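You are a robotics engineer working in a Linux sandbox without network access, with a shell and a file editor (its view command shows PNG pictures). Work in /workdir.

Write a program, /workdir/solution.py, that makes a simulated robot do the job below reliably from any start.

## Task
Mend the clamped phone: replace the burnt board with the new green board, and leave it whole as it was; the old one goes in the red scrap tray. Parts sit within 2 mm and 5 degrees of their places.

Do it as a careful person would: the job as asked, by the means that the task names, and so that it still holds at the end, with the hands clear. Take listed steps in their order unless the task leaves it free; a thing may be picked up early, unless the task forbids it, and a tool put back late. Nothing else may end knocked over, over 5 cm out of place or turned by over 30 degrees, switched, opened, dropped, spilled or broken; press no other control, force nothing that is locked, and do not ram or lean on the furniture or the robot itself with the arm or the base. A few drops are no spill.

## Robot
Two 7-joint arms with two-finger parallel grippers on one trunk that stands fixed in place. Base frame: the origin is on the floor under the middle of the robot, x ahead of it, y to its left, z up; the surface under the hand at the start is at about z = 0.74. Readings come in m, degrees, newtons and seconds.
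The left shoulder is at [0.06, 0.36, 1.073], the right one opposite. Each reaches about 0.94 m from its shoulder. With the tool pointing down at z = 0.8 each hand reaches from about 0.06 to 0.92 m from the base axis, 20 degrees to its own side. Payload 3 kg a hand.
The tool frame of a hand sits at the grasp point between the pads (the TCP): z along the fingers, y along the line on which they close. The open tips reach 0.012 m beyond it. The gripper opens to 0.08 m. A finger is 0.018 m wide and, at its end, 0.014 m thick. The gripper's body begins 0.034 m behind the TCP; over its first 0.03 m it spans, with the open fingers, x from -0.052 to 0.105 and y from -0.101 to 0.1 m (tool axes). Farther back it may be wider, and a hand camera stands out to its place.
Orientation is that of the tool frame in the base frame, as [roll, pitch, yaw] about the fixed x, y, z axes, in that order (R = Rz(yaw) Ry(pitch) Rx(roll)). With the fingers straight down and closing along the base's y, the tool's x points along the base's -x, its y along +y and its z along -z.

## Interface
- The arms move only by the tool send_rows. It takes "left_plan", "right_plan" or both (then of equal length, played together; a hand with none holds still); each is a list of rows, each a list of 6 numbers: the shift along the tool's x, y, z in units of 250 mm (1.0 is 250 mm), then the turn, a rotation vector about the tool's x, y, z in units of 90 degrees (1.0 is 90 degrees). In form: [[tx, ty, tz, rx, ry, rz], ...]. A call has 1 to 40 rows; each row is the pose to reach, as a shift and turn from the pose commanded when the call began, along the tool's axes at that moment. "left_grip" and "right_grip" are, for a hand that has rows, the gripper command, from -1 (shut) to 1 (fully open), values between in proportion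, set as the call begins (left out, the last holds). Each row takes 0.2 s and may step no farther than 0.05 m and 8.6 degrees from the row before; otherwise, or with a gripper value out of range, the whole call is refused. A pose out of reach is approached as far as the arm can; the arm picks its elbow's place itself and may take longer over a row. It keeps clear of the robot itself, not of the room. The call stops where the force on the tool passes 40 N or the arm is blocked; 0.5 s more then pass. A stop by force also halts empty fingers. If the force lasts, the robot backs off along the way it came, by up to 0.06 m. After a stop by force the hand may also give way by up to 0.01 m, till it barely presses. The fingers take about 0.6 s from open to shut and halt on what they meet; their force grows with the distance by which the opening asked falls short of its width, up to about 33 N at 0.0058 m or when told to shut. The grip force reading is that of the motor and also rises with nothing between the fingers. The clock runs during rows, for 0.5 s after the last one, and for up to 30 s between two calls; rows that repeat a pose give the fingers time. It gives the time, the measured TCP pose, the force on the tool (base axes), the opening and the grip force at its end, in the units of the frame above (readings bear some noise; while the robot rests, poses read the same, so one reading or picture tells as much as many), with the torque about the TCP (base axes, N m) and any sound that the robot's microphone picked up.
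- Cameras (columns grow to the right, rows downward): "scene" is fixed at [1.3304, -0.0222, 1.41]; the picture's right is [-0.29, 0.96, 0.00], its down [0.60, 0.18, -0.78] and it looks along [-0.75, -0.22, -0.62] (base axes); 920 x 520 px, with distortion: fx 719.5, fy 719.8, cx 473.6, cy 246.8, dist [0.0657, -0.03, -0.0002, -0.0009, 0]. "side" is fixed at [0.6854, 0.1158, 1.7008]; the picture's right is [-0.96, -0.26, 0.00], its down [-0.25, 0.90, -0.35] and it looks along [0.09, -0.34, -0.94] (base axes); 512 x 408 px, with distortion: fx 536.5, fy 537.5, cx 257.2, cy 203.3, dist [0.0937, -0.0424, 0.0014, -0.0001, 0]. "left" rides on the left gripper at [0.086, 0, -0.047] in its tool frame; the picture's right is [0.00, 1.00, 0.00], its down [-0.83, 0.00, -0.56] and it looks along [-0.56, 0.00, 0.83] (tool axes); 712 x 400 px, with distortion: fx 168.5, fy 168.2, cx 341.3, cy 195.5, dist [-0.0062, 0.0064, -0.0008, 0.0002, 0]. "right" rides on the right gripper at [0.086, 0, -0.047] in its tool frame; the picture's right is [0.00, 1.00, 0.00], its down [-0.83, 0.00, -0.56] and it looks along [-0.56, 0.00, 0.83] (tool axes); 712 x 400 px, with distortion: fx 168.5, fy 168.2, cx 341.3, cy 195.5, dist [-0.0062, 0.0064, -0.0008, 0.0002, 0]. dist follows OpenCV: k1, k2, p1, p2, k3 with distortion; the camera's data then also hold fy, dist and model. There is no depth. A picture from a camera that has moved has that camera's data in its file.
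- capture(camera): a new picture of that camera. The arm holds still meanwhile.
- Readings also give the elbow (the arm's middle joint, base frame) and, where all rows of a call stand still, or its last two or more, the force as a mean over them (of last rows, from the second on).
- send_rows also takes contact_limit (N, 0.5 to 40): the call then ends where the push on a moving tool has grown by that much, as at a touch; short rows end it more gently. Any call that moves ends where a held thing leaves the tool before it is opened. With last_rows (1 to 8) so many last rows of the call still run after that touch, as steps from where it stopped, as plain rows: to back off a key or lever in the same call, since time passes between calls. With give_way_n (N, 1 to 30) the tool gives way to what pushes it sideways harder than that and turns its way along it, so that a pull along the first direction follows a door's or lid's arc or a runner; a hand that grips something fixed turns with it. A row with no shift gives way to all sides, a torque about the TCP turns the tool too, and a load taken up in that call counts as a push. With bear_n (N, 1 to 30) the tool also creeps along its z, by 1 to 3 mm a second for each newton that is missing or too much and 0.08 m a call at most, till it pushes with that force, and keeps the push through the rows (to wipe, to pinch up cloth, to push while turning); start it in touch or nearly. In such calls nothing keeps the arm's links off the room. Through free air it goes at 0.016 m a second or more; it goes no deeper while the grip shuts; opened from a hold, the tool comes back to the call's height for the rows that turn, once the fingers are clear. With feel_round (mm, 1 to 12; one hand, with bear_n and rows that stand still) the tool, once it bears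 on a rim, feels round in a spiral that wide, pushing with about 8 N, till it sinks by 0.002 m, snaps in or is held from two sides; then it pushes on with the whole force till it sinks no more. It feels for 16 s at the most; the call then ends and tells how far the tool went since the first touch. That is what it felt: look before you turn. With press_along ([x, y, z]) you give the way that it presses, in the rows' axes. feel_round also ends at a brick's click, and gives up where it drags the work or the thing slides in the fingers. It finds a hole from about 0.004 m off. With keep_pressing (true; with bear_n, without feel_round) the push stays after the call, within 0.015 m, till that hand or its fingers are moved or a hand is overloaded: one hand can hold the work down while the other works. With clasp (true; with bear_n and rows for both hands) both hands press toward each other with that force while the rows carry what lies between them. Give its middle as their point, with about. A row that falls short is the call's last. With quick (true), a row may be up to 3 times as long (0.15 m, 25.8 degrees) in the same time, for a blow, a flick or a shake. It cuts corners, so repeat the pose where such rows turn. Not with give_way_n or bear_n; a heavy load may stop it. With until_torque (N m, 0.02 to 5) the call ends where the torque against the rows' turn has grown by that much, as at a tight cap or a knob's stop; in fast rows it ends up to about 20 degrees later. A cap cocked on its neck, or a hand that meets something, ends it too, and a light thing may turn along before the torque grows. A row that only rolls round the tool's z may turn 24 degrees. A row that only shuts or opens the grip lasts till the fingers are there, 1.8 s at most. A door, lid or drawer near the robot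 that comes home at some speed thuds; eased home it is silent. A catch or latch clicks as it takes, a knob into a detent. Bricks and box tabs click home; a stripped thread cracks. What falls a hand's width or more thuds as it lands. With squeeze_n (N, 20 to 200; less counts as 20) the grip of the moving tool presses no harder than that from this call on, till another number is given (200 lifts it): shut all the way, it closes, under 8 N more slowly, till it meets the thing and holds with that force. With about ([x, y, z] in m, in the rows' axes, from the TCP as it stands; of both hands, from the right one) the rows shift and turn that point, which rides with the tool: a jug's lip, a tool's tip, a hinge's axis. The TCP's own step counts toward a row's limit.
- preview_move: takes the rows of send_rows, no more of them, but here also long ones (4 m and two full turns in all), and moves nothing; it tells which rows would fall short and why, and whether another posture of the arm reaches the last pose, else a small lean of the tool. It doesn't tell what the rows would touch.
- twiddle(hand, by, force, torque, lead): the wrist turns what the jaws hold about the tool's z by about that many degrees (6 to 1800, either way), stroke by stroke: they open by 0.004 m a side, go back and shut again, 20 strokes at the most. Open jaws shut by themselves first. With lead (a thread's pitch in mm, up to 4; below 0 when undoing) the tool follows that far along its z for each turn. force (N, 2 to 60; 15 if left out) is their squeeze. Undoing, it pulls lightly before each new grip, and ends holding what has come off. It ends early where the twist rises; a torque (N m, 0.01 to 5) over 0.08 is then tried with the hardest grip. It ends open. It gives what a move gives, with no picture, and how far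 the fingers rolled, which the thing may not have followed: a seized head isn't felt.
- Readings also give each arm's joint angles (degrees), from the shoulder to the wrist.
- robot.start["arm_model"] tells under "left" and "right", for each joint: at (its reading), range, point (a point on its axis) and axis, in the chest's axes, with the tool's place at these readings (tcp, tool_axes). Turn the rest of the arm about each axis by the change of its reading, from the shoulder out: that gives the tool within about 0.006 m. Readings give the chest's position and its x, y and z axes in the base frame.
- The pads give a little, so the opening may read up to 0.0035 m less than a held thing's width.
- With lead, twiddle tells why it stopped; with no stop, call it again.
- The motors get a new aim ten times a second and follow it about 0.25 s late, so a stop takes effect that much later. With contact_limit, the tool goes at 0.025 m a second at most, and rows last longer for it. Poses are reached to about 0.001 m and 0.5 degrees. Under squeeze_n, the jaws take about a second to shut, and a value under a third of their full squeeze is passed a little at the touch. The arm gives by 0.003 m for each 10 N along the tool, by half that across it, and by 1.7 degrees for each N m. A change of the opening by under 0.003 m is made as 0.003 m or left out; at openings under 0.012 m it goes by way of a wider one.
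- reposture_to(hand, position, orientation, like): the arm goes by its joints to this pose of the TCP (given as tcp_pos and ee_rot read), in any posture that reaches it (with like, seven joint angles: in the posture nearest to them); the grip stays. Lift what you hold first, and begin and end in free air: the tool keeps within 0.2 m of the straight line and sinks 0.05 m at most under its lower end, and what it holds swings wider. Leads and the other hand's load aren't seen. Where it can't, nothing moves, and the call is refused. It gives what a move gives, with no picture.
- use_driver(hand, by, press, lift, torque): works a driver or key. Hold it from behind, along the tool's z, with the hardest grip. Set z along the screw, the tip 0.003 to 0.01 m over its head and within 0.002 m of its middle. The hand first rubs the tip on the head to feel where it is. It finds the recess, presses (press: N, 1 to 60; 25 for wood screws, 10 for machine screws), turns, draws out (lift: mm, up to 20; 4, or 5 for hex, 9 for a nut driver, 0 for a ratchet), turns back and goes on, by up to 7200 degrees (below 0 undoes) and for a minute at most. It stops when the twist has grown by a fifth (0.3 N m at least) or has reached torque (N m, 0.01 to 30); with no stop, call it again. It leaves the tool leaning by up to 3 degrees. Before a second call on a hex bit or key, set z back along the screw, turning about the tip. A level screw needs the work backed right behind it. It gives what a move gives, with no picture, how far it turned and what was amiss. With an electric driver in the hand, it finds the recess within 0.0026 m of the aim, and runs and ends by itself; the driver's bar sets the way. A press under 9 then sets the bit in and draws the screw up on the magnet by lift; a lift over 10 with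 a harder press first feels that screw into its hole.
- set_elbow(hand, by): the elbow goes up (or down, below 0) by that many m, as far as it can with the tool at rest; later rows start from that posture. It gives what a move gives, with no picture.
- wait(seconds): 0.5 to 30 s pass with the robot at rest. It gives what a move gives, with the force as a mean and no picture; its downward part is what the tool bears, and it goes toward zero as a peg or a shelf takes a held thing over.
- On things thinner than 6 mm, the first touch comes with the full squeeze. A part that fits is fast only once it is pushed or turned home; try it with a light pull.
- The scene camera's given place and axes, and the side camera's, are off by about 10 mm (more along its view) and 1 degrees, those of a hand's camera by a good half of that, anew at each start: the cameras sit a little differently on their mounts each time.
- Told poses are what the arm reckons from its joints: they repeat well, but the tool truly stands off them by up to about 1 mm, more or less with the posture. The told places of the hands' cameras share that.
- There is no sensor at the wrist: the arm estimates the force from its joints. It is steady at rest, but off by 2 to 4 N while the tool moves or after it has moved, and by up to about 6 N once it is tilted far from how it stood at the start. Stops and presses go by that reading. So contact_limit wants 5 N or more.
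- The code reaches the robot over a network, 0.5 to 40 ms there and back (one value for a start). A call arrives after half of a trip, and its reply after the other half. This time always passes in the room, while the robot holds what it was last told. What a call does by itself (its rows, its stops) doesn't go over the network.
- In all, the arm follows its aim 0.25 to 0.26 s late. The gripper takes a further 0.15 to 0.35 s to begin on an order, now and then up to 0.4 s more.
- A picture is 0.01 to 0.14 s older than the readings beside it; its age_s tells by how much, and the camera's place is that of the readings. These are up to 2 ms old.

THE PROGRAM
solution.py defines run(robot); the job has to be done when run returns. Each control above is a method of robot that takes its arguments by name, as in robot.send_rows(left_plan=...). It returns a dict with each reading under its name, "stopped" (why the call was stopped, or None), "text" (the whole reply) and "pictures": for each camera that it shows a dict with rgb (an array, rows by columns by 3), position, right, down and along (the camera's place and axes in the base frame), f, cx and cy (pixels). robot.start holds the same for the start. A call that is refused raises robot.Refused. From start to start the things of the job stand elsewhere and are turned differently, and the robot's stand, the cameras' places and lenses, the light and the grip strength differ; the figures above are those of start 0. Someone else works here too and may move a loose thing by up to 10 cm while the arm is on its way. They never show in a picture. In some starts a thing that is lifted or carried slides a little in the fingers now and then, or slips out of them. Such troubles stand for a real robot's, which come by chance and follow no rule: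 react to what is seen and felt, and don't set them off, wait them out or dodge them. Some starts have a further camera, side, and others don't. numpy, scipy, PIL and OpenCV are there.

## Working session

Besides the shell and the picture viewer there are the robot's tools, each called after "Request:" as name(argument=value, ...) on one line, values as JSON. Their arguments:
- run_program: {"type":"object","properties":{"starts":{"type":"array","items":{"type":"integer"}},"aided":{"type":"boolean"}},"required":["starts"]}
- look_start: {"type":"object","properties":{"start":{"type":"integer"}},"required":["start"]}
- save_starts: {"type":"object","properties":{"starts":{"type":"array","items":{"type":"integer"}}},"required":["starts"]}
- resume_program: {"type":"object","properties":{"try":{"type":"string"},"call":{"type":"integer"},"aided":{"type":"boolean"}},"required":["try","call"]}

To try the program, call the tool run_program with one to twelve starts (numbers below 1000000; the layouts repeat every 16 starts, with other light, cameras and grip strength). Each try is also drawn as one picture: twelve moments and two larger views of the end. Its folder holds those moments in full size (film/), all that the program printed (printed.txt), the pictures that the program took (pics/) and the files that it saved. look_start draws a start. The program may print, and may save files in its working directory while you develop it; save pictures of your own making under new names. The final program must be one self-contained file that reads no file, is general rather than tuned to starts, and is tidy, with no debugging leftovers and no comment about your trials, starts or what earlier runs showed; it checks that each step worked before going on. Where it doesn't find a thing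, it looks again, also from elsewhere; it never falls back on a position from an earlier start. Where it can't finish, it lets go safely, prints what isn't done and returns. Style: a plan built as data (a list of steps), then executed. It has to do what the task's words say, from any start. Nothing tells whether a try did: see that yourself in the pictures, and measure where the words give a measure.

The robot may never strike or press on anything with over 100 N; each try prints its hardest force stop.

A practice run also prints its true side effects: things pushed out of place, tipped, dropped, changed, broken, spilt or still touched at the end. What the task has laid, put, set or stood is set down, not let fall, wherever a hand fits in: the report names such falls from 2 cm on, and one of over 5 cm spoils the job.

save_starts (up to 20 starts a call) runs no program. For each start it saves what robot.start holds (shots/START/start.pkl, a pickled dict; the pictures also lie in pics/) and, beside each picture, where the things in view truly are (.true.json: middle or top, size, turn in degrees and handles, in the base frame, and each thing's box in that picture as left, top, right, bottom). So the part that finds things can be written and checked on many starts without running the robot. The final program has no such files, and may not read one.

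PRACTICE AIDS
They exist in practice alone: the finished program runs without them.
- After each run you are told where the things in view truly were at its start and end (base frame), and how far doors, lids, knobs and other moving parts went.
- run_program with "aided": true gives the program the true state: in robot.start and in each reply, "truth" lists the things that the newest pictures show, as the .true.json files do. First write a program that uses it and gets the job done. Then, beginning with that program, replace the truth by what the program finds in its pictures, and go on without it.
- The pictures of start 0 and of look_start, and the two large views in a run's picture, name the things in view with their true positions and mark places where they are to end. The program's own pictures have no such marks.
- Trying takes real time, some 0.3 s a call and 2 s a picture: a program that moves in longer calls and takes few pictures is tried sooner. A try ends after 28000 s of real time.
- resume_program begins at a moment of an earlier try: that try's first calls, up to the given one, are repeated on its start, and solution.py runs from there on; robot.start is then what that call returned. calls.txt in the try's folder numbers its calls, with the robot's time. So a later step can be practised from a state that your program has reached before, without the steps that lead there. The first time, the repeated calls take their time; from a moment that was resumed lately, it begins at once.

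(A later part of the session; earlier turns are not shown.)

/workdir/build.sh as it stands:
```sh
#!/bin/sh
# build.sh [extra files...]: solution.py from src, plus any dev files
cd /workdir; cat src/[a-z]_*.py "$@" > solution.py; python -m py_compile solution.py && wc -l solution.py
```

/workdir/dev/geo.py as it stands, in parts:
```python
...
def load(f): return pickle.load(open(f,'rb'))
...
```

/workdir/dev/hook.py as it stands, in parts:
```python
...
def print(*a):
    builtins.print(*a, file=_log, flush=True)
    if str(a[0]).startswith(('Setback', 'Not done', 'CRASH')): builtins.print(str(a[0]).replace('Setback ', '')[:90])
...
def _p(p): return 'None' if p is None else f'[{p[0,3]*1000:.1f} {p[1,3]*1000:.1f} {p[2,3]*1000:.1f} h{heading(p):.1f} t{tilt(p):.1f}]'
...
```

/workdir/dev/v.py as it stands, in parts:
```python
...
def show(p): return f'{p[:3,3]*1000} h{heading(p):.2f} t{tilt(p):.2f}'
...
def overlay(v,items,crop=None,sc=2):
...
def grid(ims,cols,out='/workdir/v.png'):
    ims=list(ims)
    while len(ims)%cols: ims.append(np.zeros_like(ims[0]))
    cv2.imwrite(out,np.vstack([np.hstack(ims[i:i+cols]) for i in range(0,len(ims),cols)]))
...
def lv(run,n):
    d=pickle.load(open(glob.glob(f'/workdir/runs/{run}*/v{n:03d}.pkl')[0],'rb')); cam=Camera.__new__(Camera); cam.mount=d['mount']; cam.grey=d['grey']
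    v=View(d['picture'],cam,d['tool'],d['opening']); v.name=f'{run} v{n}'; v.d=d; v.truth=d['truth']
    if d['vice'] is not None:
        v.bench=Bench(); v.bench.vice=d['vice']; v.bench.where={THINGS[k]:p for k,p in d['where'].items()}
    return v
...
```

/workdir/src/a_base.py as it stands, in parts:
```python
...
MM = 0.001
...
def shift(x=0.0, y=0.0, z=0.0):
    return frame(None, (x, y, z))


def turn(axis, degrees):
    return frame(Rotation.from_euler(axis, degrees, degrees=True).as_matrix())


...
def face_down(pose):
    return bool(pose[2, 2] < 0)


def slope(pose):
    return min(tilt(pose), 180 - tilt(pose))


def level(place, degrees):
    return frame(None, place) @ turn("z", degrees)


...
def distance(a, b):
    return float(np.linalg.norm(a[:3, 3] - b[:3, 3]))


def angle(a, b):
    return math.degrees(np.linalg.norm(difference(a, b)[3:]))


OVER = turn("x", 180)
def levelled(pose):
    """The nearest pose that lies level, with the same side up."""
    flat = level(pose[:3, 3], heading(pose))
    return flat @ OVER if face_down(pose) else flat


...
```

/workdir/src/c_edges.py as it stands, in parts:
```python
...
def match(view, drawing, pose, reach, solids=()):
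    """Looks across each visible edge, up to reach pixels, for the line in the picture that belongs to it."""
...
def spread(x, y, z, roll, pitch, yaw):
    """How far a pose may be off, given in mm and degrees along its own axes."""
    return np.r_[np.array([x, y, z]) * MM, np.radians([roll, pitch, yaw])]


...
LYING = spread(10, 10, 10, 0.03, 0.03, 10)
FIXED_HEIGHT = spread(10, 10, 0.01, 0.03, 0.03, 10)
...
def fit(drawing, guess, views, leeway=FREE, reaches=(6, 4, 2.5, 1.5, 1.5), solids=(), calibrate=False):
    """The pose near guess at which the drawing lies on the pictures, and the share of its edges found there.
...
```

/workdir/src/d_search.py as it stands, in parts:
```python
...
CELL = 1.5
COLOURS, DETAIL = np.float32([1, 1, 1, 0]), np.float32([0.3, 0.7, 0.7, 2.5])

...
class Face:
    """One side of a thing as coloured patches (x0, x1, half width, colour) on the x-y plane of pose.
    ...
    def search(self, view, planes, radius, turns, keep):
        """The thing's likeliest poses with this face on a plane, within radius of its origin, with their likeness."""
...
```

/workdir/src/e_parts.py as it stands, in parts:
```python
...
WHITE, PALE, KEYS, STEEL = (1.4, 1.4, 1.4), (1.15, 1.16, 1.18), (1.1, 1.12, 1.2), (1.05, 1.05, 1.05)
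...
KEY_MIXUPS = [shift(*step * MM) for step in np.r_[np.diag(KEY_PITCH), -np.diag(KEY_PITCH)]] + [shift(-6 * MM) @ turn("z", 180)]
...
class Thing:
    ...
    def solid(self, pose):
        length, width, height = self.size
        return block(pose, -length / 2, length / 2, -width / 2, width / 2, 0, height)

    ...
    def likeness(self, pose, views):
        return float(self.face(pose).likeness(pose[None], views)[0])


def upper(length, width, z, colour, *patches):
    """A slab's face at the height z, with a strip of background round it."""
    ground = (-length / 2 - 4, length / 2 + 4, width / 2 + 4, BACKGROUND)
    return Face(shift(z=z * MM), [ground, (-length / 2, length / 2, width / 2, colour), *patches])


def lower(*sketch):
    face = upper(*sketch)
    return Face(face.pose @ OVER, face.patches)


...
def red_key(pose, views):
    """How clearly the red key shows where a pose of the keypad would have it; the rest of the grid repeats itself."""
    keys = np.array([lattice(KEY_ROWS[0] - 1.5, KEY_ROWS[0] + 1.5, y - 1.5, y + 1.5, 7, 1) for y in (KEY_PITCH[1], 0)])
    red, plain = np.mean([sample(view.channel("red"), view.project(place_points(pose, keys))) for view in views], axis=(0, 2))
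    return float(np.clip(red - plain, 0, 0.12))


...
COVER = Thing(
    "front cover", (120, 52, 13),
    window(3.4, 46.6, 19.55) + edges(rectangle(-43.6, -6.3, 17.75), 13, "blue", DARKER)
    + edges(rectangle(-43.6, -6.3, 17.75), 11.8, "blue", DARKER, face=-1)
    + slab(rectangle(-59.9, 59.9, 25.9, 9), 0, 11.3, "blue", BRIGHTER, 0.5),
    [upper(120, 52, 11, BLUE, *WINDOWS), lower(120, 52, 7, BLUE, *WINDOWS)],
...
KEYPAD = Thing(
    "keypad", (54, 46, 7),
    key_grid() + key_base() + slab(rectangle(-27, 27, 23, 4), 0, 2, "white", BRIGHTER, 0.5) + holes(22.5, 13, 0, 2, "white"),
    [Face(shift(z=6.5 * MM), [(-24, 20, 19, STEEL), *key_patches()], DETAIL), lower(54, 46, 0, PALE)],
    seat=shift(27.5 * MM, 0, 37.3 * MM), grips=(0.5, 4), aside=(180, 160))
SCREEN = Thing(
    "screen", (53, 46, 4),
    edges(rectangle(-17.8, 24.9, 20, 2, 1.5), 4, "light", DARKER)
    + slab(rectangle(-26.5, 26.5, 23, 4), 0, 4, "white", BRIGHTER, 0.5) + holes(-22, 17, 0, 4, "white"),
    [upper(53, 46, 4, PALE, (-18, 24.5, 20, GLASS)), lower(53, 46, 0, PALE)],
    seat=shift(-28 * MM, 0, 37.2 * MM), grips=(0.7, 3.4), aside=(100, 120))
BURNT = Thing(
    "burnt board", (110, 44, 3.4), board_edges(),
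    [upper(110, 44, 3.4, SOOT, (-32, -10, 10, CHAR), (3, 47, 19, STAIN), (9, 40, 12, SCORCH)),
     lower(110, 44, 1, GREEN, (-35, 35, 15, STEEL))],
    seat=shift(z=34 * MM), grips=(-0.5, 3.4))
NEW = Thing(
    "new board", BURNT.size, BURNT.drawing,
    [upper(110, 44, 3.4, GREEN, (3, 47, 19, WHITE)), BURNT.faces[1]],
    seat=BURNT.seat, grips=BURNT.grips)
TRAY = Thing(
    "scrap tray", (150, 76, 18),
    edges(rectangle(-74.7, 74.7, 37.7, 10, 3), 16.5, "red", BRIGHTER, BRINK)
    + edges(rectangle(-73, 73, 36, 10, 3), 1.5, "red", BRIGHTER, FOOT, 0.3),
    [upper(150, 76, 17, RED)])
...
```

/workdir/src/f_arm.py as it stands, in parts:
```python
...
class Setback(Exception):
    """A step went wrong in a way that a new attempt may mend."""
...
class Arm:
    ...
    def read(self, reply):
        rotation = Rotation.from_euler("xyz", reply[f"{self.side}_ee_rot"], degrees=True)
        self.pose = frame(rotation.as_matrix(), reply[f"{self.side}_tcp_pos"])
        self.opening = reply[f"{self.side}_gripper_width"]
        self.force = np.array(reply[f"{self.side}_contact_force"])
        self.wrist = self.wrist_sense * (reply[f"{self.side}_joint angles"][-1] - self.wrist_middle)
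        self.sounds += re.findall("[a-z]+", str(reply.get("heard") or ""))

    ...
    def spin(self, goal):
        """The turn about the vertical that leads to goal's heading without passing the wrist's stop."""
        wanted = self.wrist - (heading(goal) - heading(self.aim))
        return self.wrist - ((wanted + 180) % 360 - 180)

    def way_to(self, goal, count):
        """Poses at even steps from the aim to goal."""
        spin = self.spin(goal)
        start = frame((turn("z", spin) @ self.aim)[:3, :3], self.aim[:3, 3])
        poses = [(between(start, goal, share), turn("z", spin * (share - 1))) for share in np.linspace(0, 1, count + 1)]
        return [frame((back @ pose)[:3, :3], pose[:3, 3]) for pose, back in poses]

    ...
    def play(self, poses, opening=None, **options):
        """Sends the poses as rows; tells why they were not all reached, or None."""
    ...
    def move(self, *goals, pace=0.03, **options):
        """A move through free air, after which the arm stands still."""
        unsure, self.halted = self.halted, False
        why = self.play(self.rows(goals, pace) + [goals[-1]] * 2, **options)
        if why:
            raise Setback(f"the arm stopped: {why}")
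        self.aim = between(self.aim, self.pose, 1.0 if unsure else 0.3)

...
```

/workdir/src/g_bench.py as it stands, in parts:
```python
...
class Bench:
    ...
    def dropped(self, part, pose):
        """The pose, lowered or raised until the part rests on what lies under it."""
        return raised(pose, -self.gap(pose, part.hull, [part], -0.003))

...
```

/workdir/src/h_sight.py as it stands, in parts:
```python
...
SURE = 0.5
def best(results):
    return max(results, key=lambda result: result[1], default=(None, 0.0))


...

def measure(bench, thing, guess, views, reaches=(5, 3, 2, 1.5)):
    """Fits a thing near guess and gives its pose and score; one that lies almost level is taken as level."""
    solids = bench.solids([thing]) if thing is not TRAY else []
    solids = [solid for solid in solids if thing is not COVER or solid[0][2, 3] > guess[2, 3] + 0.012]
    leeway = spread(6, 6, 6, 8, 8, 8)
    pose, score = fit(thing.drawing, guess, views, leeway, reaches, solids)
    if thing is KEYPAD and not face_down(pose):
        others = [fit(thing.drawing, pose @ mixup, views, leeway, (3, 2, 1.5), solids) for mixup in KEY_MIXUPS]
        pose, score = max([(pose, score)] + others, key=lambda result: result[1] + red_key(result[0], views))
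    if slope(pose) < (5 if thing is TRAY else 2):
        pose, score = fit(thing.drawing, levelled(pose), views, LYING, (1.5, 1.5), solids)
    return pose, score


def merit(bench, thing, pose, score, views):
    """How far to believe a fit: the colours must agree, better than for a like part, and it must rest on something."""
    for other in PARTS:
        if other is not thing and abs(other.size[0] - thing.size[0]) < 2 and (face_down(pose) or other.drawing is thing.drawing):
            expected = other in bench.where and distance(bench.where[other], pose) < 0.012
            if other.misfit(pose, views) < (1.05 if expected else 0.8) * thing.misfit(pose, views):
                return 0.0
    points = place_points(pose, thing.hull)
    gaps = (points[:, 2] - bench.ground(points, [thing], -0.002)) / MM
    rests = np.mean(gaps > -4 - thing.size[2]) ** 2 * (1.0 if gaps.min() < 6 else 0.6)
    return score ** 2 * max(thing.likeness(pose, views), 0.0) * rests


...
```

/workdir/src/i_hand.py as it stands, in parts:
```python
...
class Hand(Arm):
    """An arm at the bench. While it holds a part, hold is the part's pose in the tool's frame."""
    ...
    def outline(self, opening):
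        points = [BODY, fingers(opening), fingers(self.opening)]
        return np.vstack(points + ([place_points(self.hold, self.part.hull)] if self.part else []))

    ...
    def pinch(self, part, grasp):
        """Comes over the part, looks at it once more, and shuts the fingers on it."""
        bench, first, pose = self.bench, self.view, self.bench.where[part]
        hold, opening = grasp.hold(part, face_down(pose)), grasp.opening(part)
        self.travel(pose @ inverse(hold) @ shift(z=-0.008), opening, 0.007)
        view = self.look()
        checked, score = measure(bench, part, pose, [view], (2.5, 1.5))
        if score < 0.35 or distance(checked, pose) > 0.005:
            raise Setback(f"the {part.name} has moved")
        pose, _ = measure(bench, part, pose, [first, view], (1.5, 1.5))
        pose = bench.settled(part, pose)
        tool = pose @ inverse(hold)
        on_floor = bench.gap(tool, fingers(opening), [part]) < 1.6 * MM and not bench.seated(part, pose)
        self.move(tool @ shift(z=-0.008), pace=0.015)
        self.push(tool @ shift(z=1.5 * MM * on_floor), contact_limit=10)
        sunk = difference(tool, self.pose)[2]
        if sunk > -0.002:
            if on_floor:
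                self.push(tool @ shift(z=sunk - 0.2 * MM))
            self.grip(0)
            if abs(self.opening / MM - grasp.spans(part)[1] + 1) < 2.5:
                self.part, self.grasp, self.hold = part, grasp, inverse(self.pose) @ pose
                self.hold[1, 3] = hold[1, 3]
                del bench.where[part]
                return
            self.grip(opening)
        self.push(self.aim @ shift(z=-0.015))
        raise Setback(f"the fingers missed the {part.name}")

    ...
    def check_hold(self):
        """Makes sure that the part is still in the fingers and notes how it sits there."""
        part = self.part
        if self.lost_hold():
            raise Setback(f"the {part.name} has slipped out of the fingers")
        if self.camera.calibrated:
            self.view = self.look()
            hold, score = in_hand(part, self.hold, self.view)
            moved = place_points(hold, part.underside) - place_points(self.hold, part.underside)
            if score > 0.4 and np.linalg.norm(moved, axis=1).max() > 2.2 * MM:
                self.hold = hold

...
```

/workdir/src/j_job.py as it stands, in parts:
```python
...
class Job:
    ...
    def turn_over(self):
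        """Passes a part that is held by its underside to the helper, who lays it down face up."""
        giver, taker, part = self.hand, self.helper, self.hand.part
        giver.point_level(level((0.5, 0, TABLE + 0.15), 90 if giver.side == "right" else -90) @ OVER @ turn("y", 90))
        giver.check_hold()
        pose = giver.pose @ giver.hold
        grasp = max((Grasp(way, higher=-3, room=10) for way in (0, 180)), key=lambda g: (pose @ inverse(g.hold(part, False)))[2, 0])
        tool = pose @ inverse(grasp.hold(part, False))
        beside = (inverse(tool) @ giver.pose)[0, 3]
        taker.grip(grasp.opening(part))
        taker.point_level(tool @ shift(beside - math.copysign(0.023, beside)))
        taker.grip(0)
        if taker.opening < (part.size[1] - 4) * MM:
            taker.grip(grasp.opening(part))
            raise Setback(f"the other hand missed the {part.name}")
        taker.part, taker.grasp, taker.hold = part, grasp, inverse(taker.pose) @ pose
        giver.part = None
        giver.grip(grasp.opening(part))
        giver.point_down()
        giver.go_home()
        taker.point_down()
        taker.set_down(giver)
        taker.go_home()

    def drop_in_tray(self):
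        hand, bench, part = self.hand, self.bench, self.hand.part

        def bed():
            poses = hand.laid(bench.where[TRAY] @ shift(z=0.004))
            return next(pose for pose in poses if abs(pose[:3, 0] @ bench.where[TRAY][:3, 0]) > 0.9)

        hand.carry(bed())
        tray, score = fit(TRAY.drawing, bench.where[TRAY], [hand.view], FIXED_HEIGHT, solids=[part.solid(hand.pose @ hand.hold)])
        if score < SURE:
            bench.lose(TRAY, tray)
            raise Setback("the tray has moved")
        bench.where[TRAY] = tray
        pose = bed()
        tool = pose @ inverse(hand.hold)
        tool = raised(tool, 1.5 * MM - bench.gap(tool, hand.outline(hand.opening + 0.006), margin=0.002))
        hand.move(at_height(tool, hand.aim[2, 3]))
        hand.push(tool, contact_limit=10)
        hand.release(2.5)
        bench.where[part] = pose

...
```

```bash
cd /workdir && grep -h "hunt scrap" runs/034_*/log.txt runs/025_*/log.txt | cut -c1-70; cat > t4.py <<'EOF'
exec(open('/workdir/dev/v.py').read())
ims=[]
import re
for run in ['034_start33']+[os.path.basename(r) for r in sorted(glob.glob('runs/025_*'))]:
    for f in sorted(glob.glob(f'runs/{run}/v*.pkl')):
        d=pickle.load(open(f,'rb'))
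        if d['part']=='burnt board' and d['tool'][0,3]<.7:
            v=lv(run,int(f[-7:-4])); b=v.bench; sol=[BURNT.solid(v.tool@d['hold'])]
            p,s=fit(TRAY.drawing,b.where[TRAY],[v],FIXED_HEIGHT,solids=sol)
            g=b.dropped(TRAY,levelled(b.where[TRAY]))
            p2,s2=fit(TRAY.drawing,g,[v],FIXED_HEIGHT,solids=sol)
            print(run,show(p),round(s,2),show(p2),round(s2,2))
            if len(ims)<2: ims+=[overlay(v,[(TRAY.drawing,q,sol)],(150,0,550,400),1) for q in (p,p2)]
            break
grid(ims,4)
EOF
python t4.py
```

```text
  hunt scrap tray [632.9 -202.6 750.9 h-90.1 t0.0] 0.86 [622.0 -211.1 
  hunt scrap tray [631.2 -202.8 749.5 h89.9 t0.0] 0.74 [631.2 -202.8 7
  hunt scrap tray [631.3 -202.8 749.5 h-90.1 t0.0] 0.75 [631.3 -202.8 
  hunt scrap tray [618.7 -196.6 749.4 h-80.8 t0.0] 0.86 [618.7 -196.6 
  hunt scrap tray [631.8 -203.4 748.9 h89.9 t0.0] 0.85 [631.8 -203.4 7
  hunt scrap tray [631.9 -202.4 749.4 h-90.2 t0.0] 0.82 [631.9 -202.4 
  hunt scrap tray [632.1 -203.1 749.7 h90.4 t0.0] 0.86 [632.1 -203.1 7
  hunt scrap tray [632.3 -202.9 750.0 h-90.0 t0.0] 0.84 [620.9 -212.1 
  hunt scrap tray [631.8 -202.3 749.3 h89.8 t0.0] 0.88 [631.9 -202.3 7
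  hunt scrap tray [632.1 -204.7 750.4 h89.9 t0.0] 0.89 [632.1 -204.7 7
  hunt scrap tray [618.6 -197.3 749.4 h-80.5 t0.0] 0.88 [618.6 -197.3 
  hunt scrap tray [631.5 -203.2 749.1 h90.0 t0.0] 0.85 [631.5 -203.2 7
  hunt scrap tray [631.8 -202.2 750.0 h89.9 t0.0] 0.89 [631.8 -202.2 7
  hunt scrap tray [631.3 -202.8 749.6 h90.0 t0.0] 0.88 [631.2 -202.8 7
  hunt scrap tray [631.0 -202.4 748.4 h89.8 t0.0] 0.87 [631.0 -202.4 7
  hunt scrap tray [631.9 -203.2 748.7 h-89.9 t0.0] 0.88 [631.9 -203.2 
034_start33 [ 631.28 -201.31  750.87] h-89.33 t0.00 0.45 [ 631.17 -201.54  748.92] h-90.14 t0.01 0.84
025_start27 [ 630.72 -201.91  748.89] h90.09 t0.00 0.98 [ 630.71 -202.    748.31] h90.09 t0.00 0.86
025_start31 [ 631.09 -201.93  749.39] h-90.24 t0.00 0.96 [ 631.12 -202.06  748.42] h-90.16 t0.00 0.69
025_start32 [ 631.24 -201.04  749.74] h90.14 t0.00 0.98 [ 631.23 -201.08  749.1 ] h90.08 t0.01 0.84
025_start33 [ 631.26 -201.33  750.05] h-89.91 t0.00 0.78 [ 631.15 -201.47  748.71] h-89.95 t0.00 0.73
025_start34 [ 630.95 -202.22  749.26] h89.64 t0.00 0.94 [ 630.98 -202.4   747.81] h89.52 t0.00 0.48
025_start35 [ 631.53 -202.56  750.42] h90.25 t0.00 0.54 [ 631.16 -202.66  748.42] h90.32 t0.00 0.59
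025_start36 [ 617.69 -196.38  749.36] h-80.58 t0.00 0.87 [ 617.71 -196.55  748.  ] h-80.57 t0.00 0.86
025_start37 [ 631.25 -201.39  749.11] h90.07 t0.00 0.93 [ 631.19 -201.63  747.91] h90.07 t0.00 0.78
025_start38 [ 631.06 -201.21  750.  ] h89.90 t0.00 0.86 [ 631.13 -201.55  748.21] h90.05 t0.00 0.68
025_start39 [ 630.68 -201.29  749.63] h90.01 t0.00 0.86 [ 630.69 -201.55  748.11] h90.03 t0.00 0.7
025_start40 [ 630.5  -201.84  748.45] h89.71 t0.01 0.74 [ 630.18 -201.88  748.  ] h89.87 t0.00 0.57
025_start41 [ 630.74 -201.73  748.65] h-89.89 t0.01 0.82 [ 630.79 -201.94  747.31] h-89.83 t0.00 0.69
```

View /workdir/v.png

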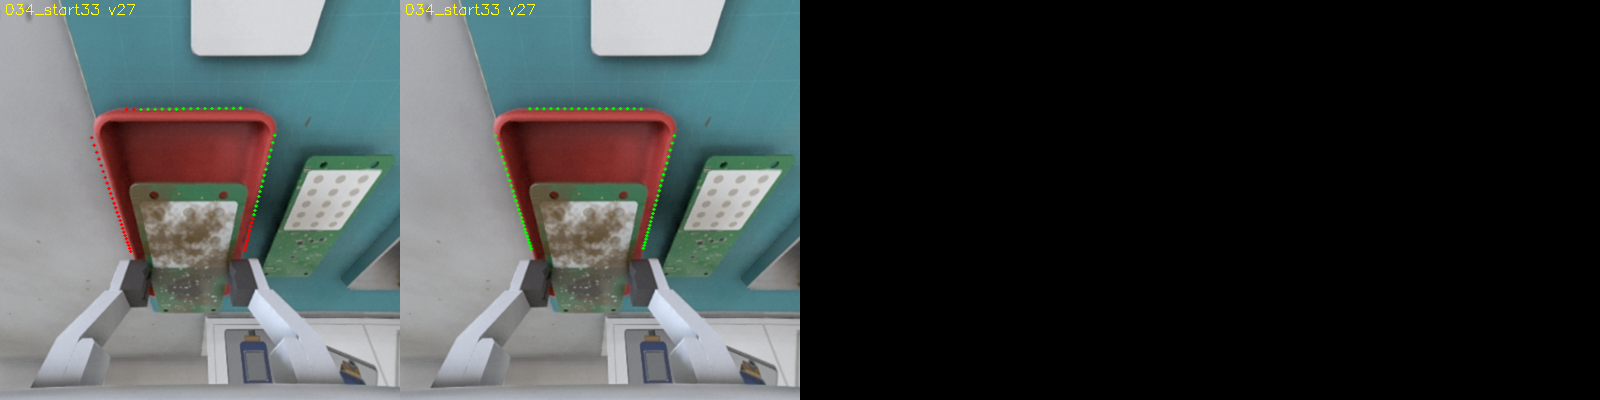

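```bash
cd /workdir && python - <<'EOF'
s=open('src/j_job.py').read()
s=s.replace("fit(TRAY.drawing, bench.where[TRAY], [hand.view], FIXED_HEIGHT, solids=","fit(TRAY.drawing, bench.where[TRAY], [hand.view], LYING, solids=")
s=s.replace("        giver.check_hold()\n        pose = giver.pose","        pose = giver.pose")
open('src/j_job.py','w').write(s)
s=open('src/i_hand.py').read()
s=s.replace("if score > 0.4 and np.linalg.norm(moved","if score > SURE and np.linalg.norm(moved")
open('src/i_hand.py','w').write(s)
EOF
cat > t4.py <<'EOF'
exec(open('/workdir/dev/v.py').read())
import re
def cases(pats,name):
  for run in sorted(sum((glob.glob('runs/'+p) for p in pats),[])):
    last=[]
    for l in open(run+'/log.txt').read().split('\n'):
        m=re.match(r'  look v(\d+)',l)
        if m: last.append(int(m[1]))
        m=re.match(r'   measure '+name+r' (\d) \[(\S+) (\S+) (\S+) h(\S+) t(\S+)\] (\S+)',l) or re.match(r'  hunt '+name+r'() \[(\S+) (\S+) (\S+) h(\S+) t(\S+)\] (\S+)',l)
        if m and float(m[7])>.35 and abs(float(m[6])-90)>85:
            vs=[lv(os.path.basename(run),n) for n in last[-int(m[1] or 2):]]
            p=level(np.array([float(m[k]) for k in (2,3,4)])*MM,float(m[5]))
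            yield run[5:],last[-1],vs,(p@OVER if float(m[6])>90 else p),int(re.search(r' t(\d+)$',l)[1]) if 'TRUE' in l else -1,not m[1]
rows={True:[],False:[]}
for run,n,vs,p,t,far in cases(['025_start3[24]','027_*','034_*','032_*'],'keypad'):
    if p[0,3]>.8 or t<0: continue
    b=vs[-1].bench; b.where.pop(KEYPAD,None)
    if not face_down(p): p=p@shift(z=.002)@OVER
    q,s=measure(b,KEYPAD,p,vs); out=[s]
    for st in ((1,1,1,0),(1,1,1,2.5),(1,1,1,5),(.5,1,1,4)):
        f=lower(54,46,0,PALE); f.stress=np.float32(st); out.append(float(f.likeness(q[None],vs)[0]))
    rows[t>90].append(out)
for k in rows: print('truly down' if k else 'truly up',len(rows[k])); print(np.percentile(rows[k],[0,25,50,75,100],axis=0))
EOF
python t4.py
```

```text
truly down 16
[[0.93 0.66 0.71 0.76 0.74]
 [0.96 0.76 0.78 0.79 0.75]
 [0.97 0.79 0.79 0.8  0.76]
 [0.98 0.81 0.8  0.81 0.77]
 [0.98 0.82 0.83 0.84 0.8 ]]
truly up 62
[[0.68 0.04 0.06 0.05 0.05]
 [0.75 0.09 0.08 0.08 0.08]
 [0.81 0.14 0.13 0.12 0.13]
 [0.85 0.17 0.16 0.15 0.15]
 [0.97 0.7  0.58 0.49 0.48]]
```

```bash
cd /workdir && python - <<'EOF'
s=open('t4.py').read()
s=s[:s.index('rows={True')]+'''
for part in (COVER,SCREEN,KEYPAD,NEW):
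  rows={True:[],False:[]}
  for run,n,vs,p,t,far in cases(['025_start3[245]','034_*','032_*'],part.name):
    if t<0 or (part is KEYPAD and t<90): continue
    b=vs[-1].bench; b.where.pop(part,None)
    q,s=measure(b,part,p,vs); q2,s2=measure(b,part,p@turn('z',180),vs)
    m,m2=merit(b,part,q,s,vs),merit(b,part,q2,s2,vs)
    rows[t>90].append([s,s2,s-s2,m,m2])
  for k in rows:
    if rows[k]: print(part.name,'down' if k else 'up',len(rows[k]),*np.percentile(rows[k],[0,50,100],axis=0))
'''
open('t5.py','w').write(s)
EOF
python t5.py
```

```text
front cover down 16 [0.82 0.33 0.37 0.35 0.06] [0.86 0.45 0.42 0.42 0.11] [0.89 0.5  0.51 0.46 0.13]
front cover up 61 [0.78 0.35 0.35 0.42 0.1 ] [0.87 0.45 0.42 0.5  0.13] [0.93 0.51 0.54 0.73 0.2 ]
screen down 16 [0.92 0.79 0.13 0.65 0.47] [0.96 0.82 0.14 0.72 0.52] [0.98 0.84 0.16 0.75 0.54]
screen up 56 [0.88 0.52 0.31 0.7  0.11] [0.96 0.57 0.38 0.81 0.16] [0.99 0.6  0.41 0.86 0.19]
keypad down 16 [0.93 0.78 0.15 0.63 0.44] [0.97 0.82 0.15 0.73 0.52] [0.98 0.83 0.16 0.78 0.55]Traceback (most recent call last):
  File "/workdir/t5.py", line 19, in <module>
    b=vs[-1].bench; b.where.pop(part,None)
      ^^^^^^^^^^^^
AttributeError: 'View' object has no attribute 'bench'
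```

```bash
cd /workdir && python - <<'EOF'
s=open('src/h_sight.py').read()
old=s[s.index('def measure('):s.index('def merit(')]
new='''def refine(bench, thing, guess, views, reaches=(5, 3, 2, 1.5)):
    """Fits a thing near guess and gives its pose and score; one that lies almost level is taken as level."""
    solids = bench.solids([thing]) if thing is not TRAY else []
    solids = [solid for solid in solids if thing is not COVER or solid[0][2, 3] > guess[2, 3] + 0.012]
    pose, score = fit(thing.drawing, guess, views, spread(6, 6, 6, 8, 8, 8), reaches, solids)
    if slope(pose) < (5 if thing is TRAY else 2):
        pose, score = fit(thing.drawing, levelled(pose), views, LYING, (1.5, 1.5), solids)
    return pose, score


def measure(bench, thing, guess, views):
    """Refines a guess, and the poses that look much like it, and gives the best."""
    if thing is not KEYPAD or face_down(guess):
        return best(refine(bench, thing, guess @ turn("z", degrees), views) for degrees in (0, 180))
    results = [refine(bench, thing, guess, views)]
    results += [refine(bench, thing, results[0][0] @ mixup, views, (3, 2, 1.5)) for mixup in KEY_MIXUPS]
    return max(results, key=lambda result: result[1] + red_key(result[0], views))


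'''
open('src/h_sight.py','w').write(s.replace(old,new))
s=open('src/i_hand.py').read()
s=s.replace("checked, score = measure(bench","checked, score = refine(bench").replace("pose, _ = measure(bench","pose, _ = refine(bench")
open('src/i_hand.py','w').write(s)
s=open('src/d_search.py').read()
s=s.replace("COLOURS, DETAIL = np.float32([1, 1, 1, 0]), np.float32([0.3, 0.7, 0.7, 2.5])","COLOURS, DETAIL, SMOOTH = np.float32([(1, 1, 1, 0), (0.3, 0.7, 0.7, 2.5), (1, 1, 1, 5)])")
open('src/d_search.py','w').write(s)
s=open('src/e_parts.py').read()
s=s.replace('''def lower(*sketch):
    face = upper(*sketch)
    return Face(face.pose @ OVER, face.patches)
''','''def lower(*sketch, stress=COLOURS):
    face = upper(*sketch)
    return Face(face.pose @ OVER, face.patches, stress)
''').replace("lower(54, 46, 0, PALE)","lower(54, 46, 0, PALE, stress=SMOOTH)").replace("lower(53, 46, 0, PALE)","lower(53, 46, 0, PALE, stress=SMOOTH)")
open('src/e_parts.py','w').write(s)
EOF
cat > dev/drops.py <<'EOF'

# ---- dev: let parts go at random points of a carry
_rng = np.random.default_rng(int(np.abs(np.array(_time.time() * 1000)) % 2**31))
_S['drops'] = 0
_travel = Hand.travel
def _dropping(self, goal, opening=None, clearance=0.012):
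    if self.part and self.camera.calibrated and distance(self.aim, goal) > 0.06 and _S['drops'] < 3 and _rng.random() < 0.3:
        count = math.ceil(max(1, distance(self.aim, goal) / 0.02, abs(self.spin(goal)) / 6, angle(self.aim, goal) / 6))
        route = self.bench.route(self.way_to(goal, count), self.outline(self.opening), clearance)
        near = np.array([np.linalg.norm((r[:2, 3] - self.bench.vice[:2, 3])) for r in route])
        w = np.where(near < 0.09, 4.0, 1.0); k = _rng.choice(len(route), p=w / w.sum()); k = max(0, k - 1)
        self.move(*route[:k + 1])
        _S['drops'] += 1; print('DROP', self.part.name, _p(self.pose @ self.hold))
        self.play(route[k:k + 3], self.opening + 0.008)
        raise Setback('dropped ' + self.part.name)
    return _travel(self, goal, opening, clearance)
Hand.travel = _dropping
EOF
./build.sh dev/hook.py dev/drops.py
```

```text
1675 solution.py
```

Request:
run_program(starts=[52,53,54,55,56,57,58,59], aided=true)

```text
start 52: the program ran to its end; ended at 551 s after 347 calls; force stops 0; side effects: none; picture: runs/035_start52/film.png
truly, at the start (base frame, m): new green board middle [0.714, -0.203, 0.758], turned -180.0 degrees; small screen middle [0.836, -0.231, 0.787], turned -180.0 degrees; keypad middle [0.836, -0.175, 0.789], turned -180.0 degrees; rear shell middle [0.836, -0.203, 0.781], turned -180.0 degrees; front cover middle [0.836, -0.203, 0.785], turned -180.0 degrees; scrap top [0.618, -0.197, 0.752], turned -170.0 degrees; red scrap tray middle [0.618, -0.197, 0.757], turned -170.0 degrees; phone vice middle [0.836, -0.203, 0.762], turned -180.0 degrees
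truly, at the end (base frame, m): new green board middle [0.837, -0.202, 0.784], turned -180.0 degrees; small screen middle [0.837, -0.23, 0.787], turned 180.0 degrees; keypad middle [0.837, -0.175, 0.789], turned -180.0 degrees; rear shell middle [0.837, -0.202, 0.781], turned -180.0 degrees; front cover middle [0.837, -0.202, 0.785], turned 180.0 degrees; burnt board middle [0.618, -0.195, 0.754], turned -171.0 degrees; scrap top [0.618, -0.197, 0.752], turned -170.0 degrees; red scrap tray middle [0.618, -0.197, 0.757], turned -170.0 degrees; repair leaflet middle [0.83, -0.476, 0.873], turned 178.0 degrees; phone vice middle [0.837, -0.202, 0.762], turned -180.0 degrees; repair job board middle [0.836, -0.213, 0.748], turned -180.0 degrees
(take the cover off): the arm stopped: stopped in row 19 (right hand): the held thing left
(take the keypad out): dropped keypad
(take the screen out): dropped screen
(fit the screen): dropped screen

start 53: the program ran to its end; ended at 311 s after 223 calls; force stops 0; side effects: none; picture: runs/035_start53/film.png
truly, at the start (base frame, m): new green board middle [0.714, -0.203, 0.758], turned -180.0 degrees; small screen middle [0.836, -0.231, 0.787], turned -180.0 degrees; keypad middle [0.836, -0.175, 0.789], turned -180.0 degrees; rear shell middle [0.836, -0.203, 0.781], turned -180.0 degrees; front cover middle [0.836, -0.203, 0.785], turned -180.0 degrees; scrap top [0.631, -0.203, 0.752], turned -180.0 degrees; red scrap tray middle [0.631, -0.203, 0.757], turned -180.0 degrees; repair leaflet middle [0.861, -0.479, 0.873], turned -178.0 degrees
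truly, at the end (base frame, m): new green board middle [0.836, -0.203, 0.784], turned 180.0 degrees; small screen middle [0.836, -0.23, 0.787], turned 180.0 degrees; keypad middle [0.837, -0.175, 0.789], turned 180.0 degrees; rear shell middle [0.836, -0.203, 0.781], turned -180.0 degrees; front cover middle [0.836, -0.203, 0.785], turned -180.0 degrees; burnt board middle [0.632, -0.201, 0.754], turned -180.0 degrees; scrap top [0.631, -0.203, 0.752], turned -180.0 degrees; red scrap tray middle [0.631, -0.203, 0.757], turned -180.0 degrees; repair leaflet middle [0.861, -0.479, 0.873], turned -178.0 degrees; phone vice middle [0.836, -0.203, 0.762], turned -180.0 degrees; repair job board middle [0.836, -0.213, 0.748], turned -180.0 degrees

start 54: the program ran to its end; ended at 326 s after 117 calls; force stops 0; side effects: none; picture: runs/035_start54/film.png
truly, at the start (base frame, m): new green board middle [0.714, -0.203, 0.758], turned -180.0 degrees; small screen middle [0.836, -0.231, 0.787], turned -180.0 degrees; keypad middle [0.836, -0.175, 0.789], turned -180.0 degrees; rear shell middle [0.836, -0.203, 0.781], turned -180.0 degrees; front cover middle [0.836, -0.203, 0.785], turned -180.0 degrees; scrap top [0.631, -0.203, 0.752], turned -180.0 degrees; red scrap tray middle [0.631, -0.203, 0.757], turned -180.0 degrees; repair leaflet middle [0.855, -0.479, 0.873], turned -179.0 degrees
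truly, at the end (base frame, m): new green board middle [0.714, -0.203, 0.758], turned -180.0 degrees; small screen middle [0.836, -0.231, 0.787], turned -180.0 degrees; keypad middle [0.836, -0.175, 0.789], turned -180.0 degrees; rear shell middle [0.835, -0.203, 0.781], turned -180.0 degrees; front cover middle [0.807, -0.182, 0.78], turned 166.0 degrees; burnt board middle [0.835, -0.203, 0.784], turned -180.0 degrees; scrap top [0.631, -0.203, 0.752], turned -180.0 degrees; red scrap tray middle [0.631, -0.203, 0.757], turned -180.0 degrees; repair leaflet middle [0.855, -0.479, 0.873], turned -179.0 degrees; phone vice middle [0.835, -0.203, 0.762], turned -180.0 degrees; repair job board middle [0.836, -0.213, 0.748], turned -180.0 degrees
(take the cover off): dropped front cover
(take the cover off): the front cover is hemmed in
(take the cover off): the front cover is hemmed in
(take the cover off): the front cover is hemmed in
(take the cover off): the front cover is hemmed in
(take the cover off): the front cover is hemmed in
Not done: take the cover off; take the keypad out; take the screen out; put the burnt boar

start 55: the program ran to its end; ended at 256 s after 98 calls; force stops 0; side effects: none; picture: runs/035_start55/film.png
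truly, at the start (base frame, m): new green board middle [0.714, -0.203, 0.758], turned -180.0 degrees; small screen middle [0.836, -0.231, 0.787], turned -180.0 degrees; keypad middle [0.836, -0.175, 0.789], turned -180.0 degrees; rear shell middle [0.836, -0.203, 0.781], turned -180.0 degrees; front cover middle [0.836, -0.203, 0.785], turned -180.0 degrees; scrap top [0.631, -0.203, 0.752], turned -180.0 degrees; red scrap tray middle [0.631, -0.203, 0.757], turned -180.0 degrees
truly, at the end (base frame, m): new green board middle [0.714, -0.203, 0.758], turned -180.0 degrees; small screen middle [0.836, -0.231, 0.787], turned -180.0 degrees; keypad middle [0.836, -0.176, 0.789], turned -180.0 degrees; rear shell middle [0.835, -0.203, 0.781], turned -180.0 degrees; front cover middle [0.809, -0.178, 0.78], turned 165.0 degrees; burnt board middle [0.836, -0.203, 0.784], turned -180.0 degrees; scrap top [0.631, -0.203, 0.752], turned -180.0 degrees; red scrap tray middle [0.631, -0.203, 0.757], turned -180.0 degrees; repair leaflet middle [0.837, -0.477, 0.873], turned -179.0 degrees; phone vice middle [0.835, -0.203, 0.762], turned -180.0 degrees; repair job board middle [0.836, -0.213, 0.748], turned -180.0 degrees
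(take the cover off): dropped front cover
(take the cover off): the front cover is hemmed in
(take the cover off): the front cover is hemmed in
(take the cover off): the front cover is hemmed in
(take the cover off): the front cover is hemmed in
(take the cover off): the front cover is hemmed in
Not done: take the cover off; take the keypad out; take the screen out; put the burnt boar

start 56: the program ran to its end; ended at 656 s after 305 calls; force stops 0; side effects: none; picture: runs/035_start56/film.png
truly, at the start (base frame, m): new green board middle [0.714, -0.203, 0.758], turned -180.0 degrees; small screen middle [0.836, -0.231, 0.787], turned -180.0 degrees; keypad middle [0.836, -0.175, 0.789], turned -180.0 degrees; rear shell middle [0.836, -0.203, 0.781], turned -180.0 degrees; front cover middle [0.836, -0.203, 0.785], turned -180.0 degrees; scrap top [0.631, -0.203, 0.752], turned -180.0 degrees; repair leaflet middle [0.785, -0.473, 0.873], turned 180.0 degrees; red scrap tray middle [0.631, -0.203, 0.757], turned -180.0 degrees; phone vice middle [0.836, -0.203, 0.762], turned -180.0 degrees; repair job board middle [0.836, -0.213, 0.748], turned -180.0 degrees
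truly, at the end (base frame, m): new green board middle [0.732, -0.203, 0.756], turned -180.0 degrees; small screen middle [0.716, -0.102, 0.75], turned -180.0 degrees; keypad middle [0.676, -0.023, 0.743], turned -180.0 degrees; rear shell middle [0.836, -0.203, 0.781], turned -180.0 degrees; front cover middle [0.616, 0.077, 0.747], turned 0.0 degrees; burnt board middle [0.632, -0.2, 0.754], turned -180.0 degrees; scrap top [0.631, -0.203, 0.752], turned -180.0 degrees; red scrap tray middle [0.631, -0.203, 0.757], turned -180.0 degrees; repair leaflet middle [0.785, -0.473, 0.873], turned 180.0 degrees; phone vice middle [0.836, -0.203, 0.762], turned -180.0 degrees; repair job board middle [0.836, -0.213, 0.748], turned -180.0 degrees
(take the cover off): dropped front cover
(take the cover off): the arm stopped: stopped in row 16 (right hand): the held thing left
(take the keypad out): dropped keypad
(fit the new board): dropped new board
(fit the new board): the fingers can't get at the new board
(fit the new board): the fingers can't get at the new board
(fit the new board): the fingers can't get at the new board
(fit the new board): the fingers can't get at the new board
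(fit the new board): the fingers can't get at the new board
Not done: fit the new board; fit the screen; fit the keypad; put the cover on; press the c

start 57: the program ran to its end; ended at 541 s after 327 calls; force stops 0; side effects: none; picture: runs/035_start57/film.png
truly, at the start (base frame, m): new green board middle [0.714, -0.203, 0.758], turned -180.0 degrees; small screen middle [0.836, -0.231, 0.787], turned -180.0 degrees; keypad middle [0.836, -0.175, 0.789], turned -180.0 degrees; rear shell middle [0.836, -0.203, 0.781], turned -180.0 degrees; front cover middle [0.836, -0.203, 0.785], turned -180.0 degrees; scrap top [0.631, -0.203, 0.752], turned -180.0 degrees; red scrap tray middle [0.631, -0.203, 0.757], turned -180.0 degrees
truly, at the end (base frame, m): new green board middle [0.836, -0.203, 0.784], turned -180.0 degrees; small screen middle [0.716, -0.093, 0.75], turned 0.0 degrees; keypad middle [0.676, -0.023, 0.743], turned 0.0 degrees; rear shell middle [0.836, -0.203, 0.781], turned -180.0 degrees; front cover middle [0.617, 0.077, 0.747], turned 180.0 degrees; burnt board middle [0.631, -0.201, 0.754], turned -180.0 degrees; scrap top [0.631, -0.203, 0.752], turned -180.0 degrees; red scrap tray middle [0.631, -0.203, 0.757], turned -180.0 degrees; phone vice middle [0.836, -0.203, 0.762], turned -180.0 degrees; repair job board middle [0.836, -0.213, 0.748], turned -180.0 degrees; repair leaflet middle [0.834, -0.484, 0.873], turned 179.0 degrees
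(take the keypad out): dropped keypad
(take the keypad out): the arm stopped: stopped in row 7 (right hand): the held thing left
(take the screen out): the arm stopped: stopped in row 10 (right hand): the held thing lef
(take the screen out): dropped screen
(fit the screen): dropped screen
(fit the screen): the arm stopped: out of reach
(fit the screen): the arm stopped: out of reach
(fit the screen): the arm stopped: out of reach
(fit the screen): the arm stopped: out of reach
(fit the screen): the arm stopped: out of reach
(let go and take the hand away): the arm stopped: stopped in row 15 (right hand): the arm 
(let go and take the hand away): the arm stopped: stopped in row 3 (right hand): the arm w
(let go and take the hand away): the arm stopped: stopped in row 4 (right hand): the arm w
(let go and take the hand away): the arm stopped: stopped in row 5 (right hand): the arm w
(let go and take the hand away): the arm stopped: stopped in row 6 (right hand): the arm w
(let go and take the hand away): the arm stopped: stopped in row 5 (right hand): the arm w
Not done: fit the screen; fit the keypad; put the cover on; press the cover home; take the

start 58: the program ran to its end; ended at 956 s after 537 calls; force stops 0; side effects: none; picture: runs/035_start58/film.png
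truly, at the start (base frame, m): new green board middle [0.714, -0.203, 0.758], turned -180.0 degrees; small screen middle [0.836, -0.231, 0.787], turned -180.0 degrees; keypad middle [0.836, -0.175, 0.789], turned -180.0 degrees; rear shell middle [0.836, -0.203, 0.781], turned -180.0 degrees; front cover middle [0.836, -0.203, 0.785], turned -180.0 degrees; scrap top [0.631, -0.203, 0.752], turned -180.0 degrees; red scrap tray middle [0.631, -0.203, 0.757], turned -180.0 degrees
truly, at the end (base frame, m): new green board middle [0.837, -0.203, 0.784], turned 180.0 degrees; small screen middle [0.837, -0.231, 0.787], turned 180.0 degrees; keypad middle [0.836, -0.175, 0.789], turned -180.0 degrees; rear shell middle [0.836, -0.203, 0.781], turned -180.0 degrees; front cover middle [0.836, -0.203, 0.785], turned 180.0 degrees; burnt board middle [0.632, -0.201, 0.754], turned -180.0 degrees; scrap top [0.631, -0.203, 0.752], turned -180.0 degrees; red scrap tray middle [0.631, -0.203, 0.757], turned -180.0 degrees; repair leaflet middle [0.87, -0.483, 0.873], turned 180.0 degrees; phone vice middle [0.836, -0.203, 0.762], turned -180.0 degrees; repair job board middle [0.836, -0.213, 0.748], turned -180.0 degrees
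(fit the new board): dropped new board
(fit the screen): dropped screen
(fit the screen): dropped screen
(fit the screen): the arm stopped: stopped in row 9 (right hand): the held thing left the 
(fit the screen): the arm stopped: stopped in row 3 (right hand): the held thing left the 
(fit the screen): the arm stopped: stopped in row 8 (right hand): the held thing left the

start 59: the program ran to its end; ended at 406 s after 277 calls; force stops 0; side effects: none; picture: runs/035_start59/film.png
truly, at the start (base frame, m): new green board middle [0.714, -0.203, 0.758], turned -180.0 degrees; small screen middle [0.836, -0.231, 0.787], turned -180.0 degrees; keypad middle [0.836, -0.175, 0.789], turned -180.0 degrees; rear shell middle [0.836, -0.203, 0.781], turned -180.0 degrees; front cover middle [0.836, -0.203, 0.785], turned -180.0 degrees; scrap top [0.631, -0.203, 0.752], turned -180.0 degrees; red scrap tray middle [0.631, -0.203, 0.757], turned -180.0 degrees
truly, at the end (base frame, m): new green board middle [0.837, -0.203, 0.784], turned 180.0 degrees; small screen middle [0.836, -0.231, 0.787], turned 180.0 degrees; keypad middle [0.836, -0.175, 0.789], turned 180.0 degrees; rear shell middle [0.836, -0.203, 0.781], turned -180.0 degrees; front cover middle [0.836, -0.203, 0.785], turned 180.0 degrees; burnt board middle [0.631, -0.201, 0.754], turned -179.0 degrees; scrap top [0.631, -0.203, 0.752], turned -180.0 degrees; red scrap tray middle [0.631, -0.203, 0.757], turned -180.0 degrees; repair leaflet middle [0.859, -0.474, 0.873], turned -179.0 degrees; phone vice middle [0.836, -0.203, 0.762], turned -180.0 degrees; repair job board middle [0.836, -0.213, 0.748], turned -180.0 degrees
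(take the screen out): dropped screen
(take the screen out): dropped screen
```

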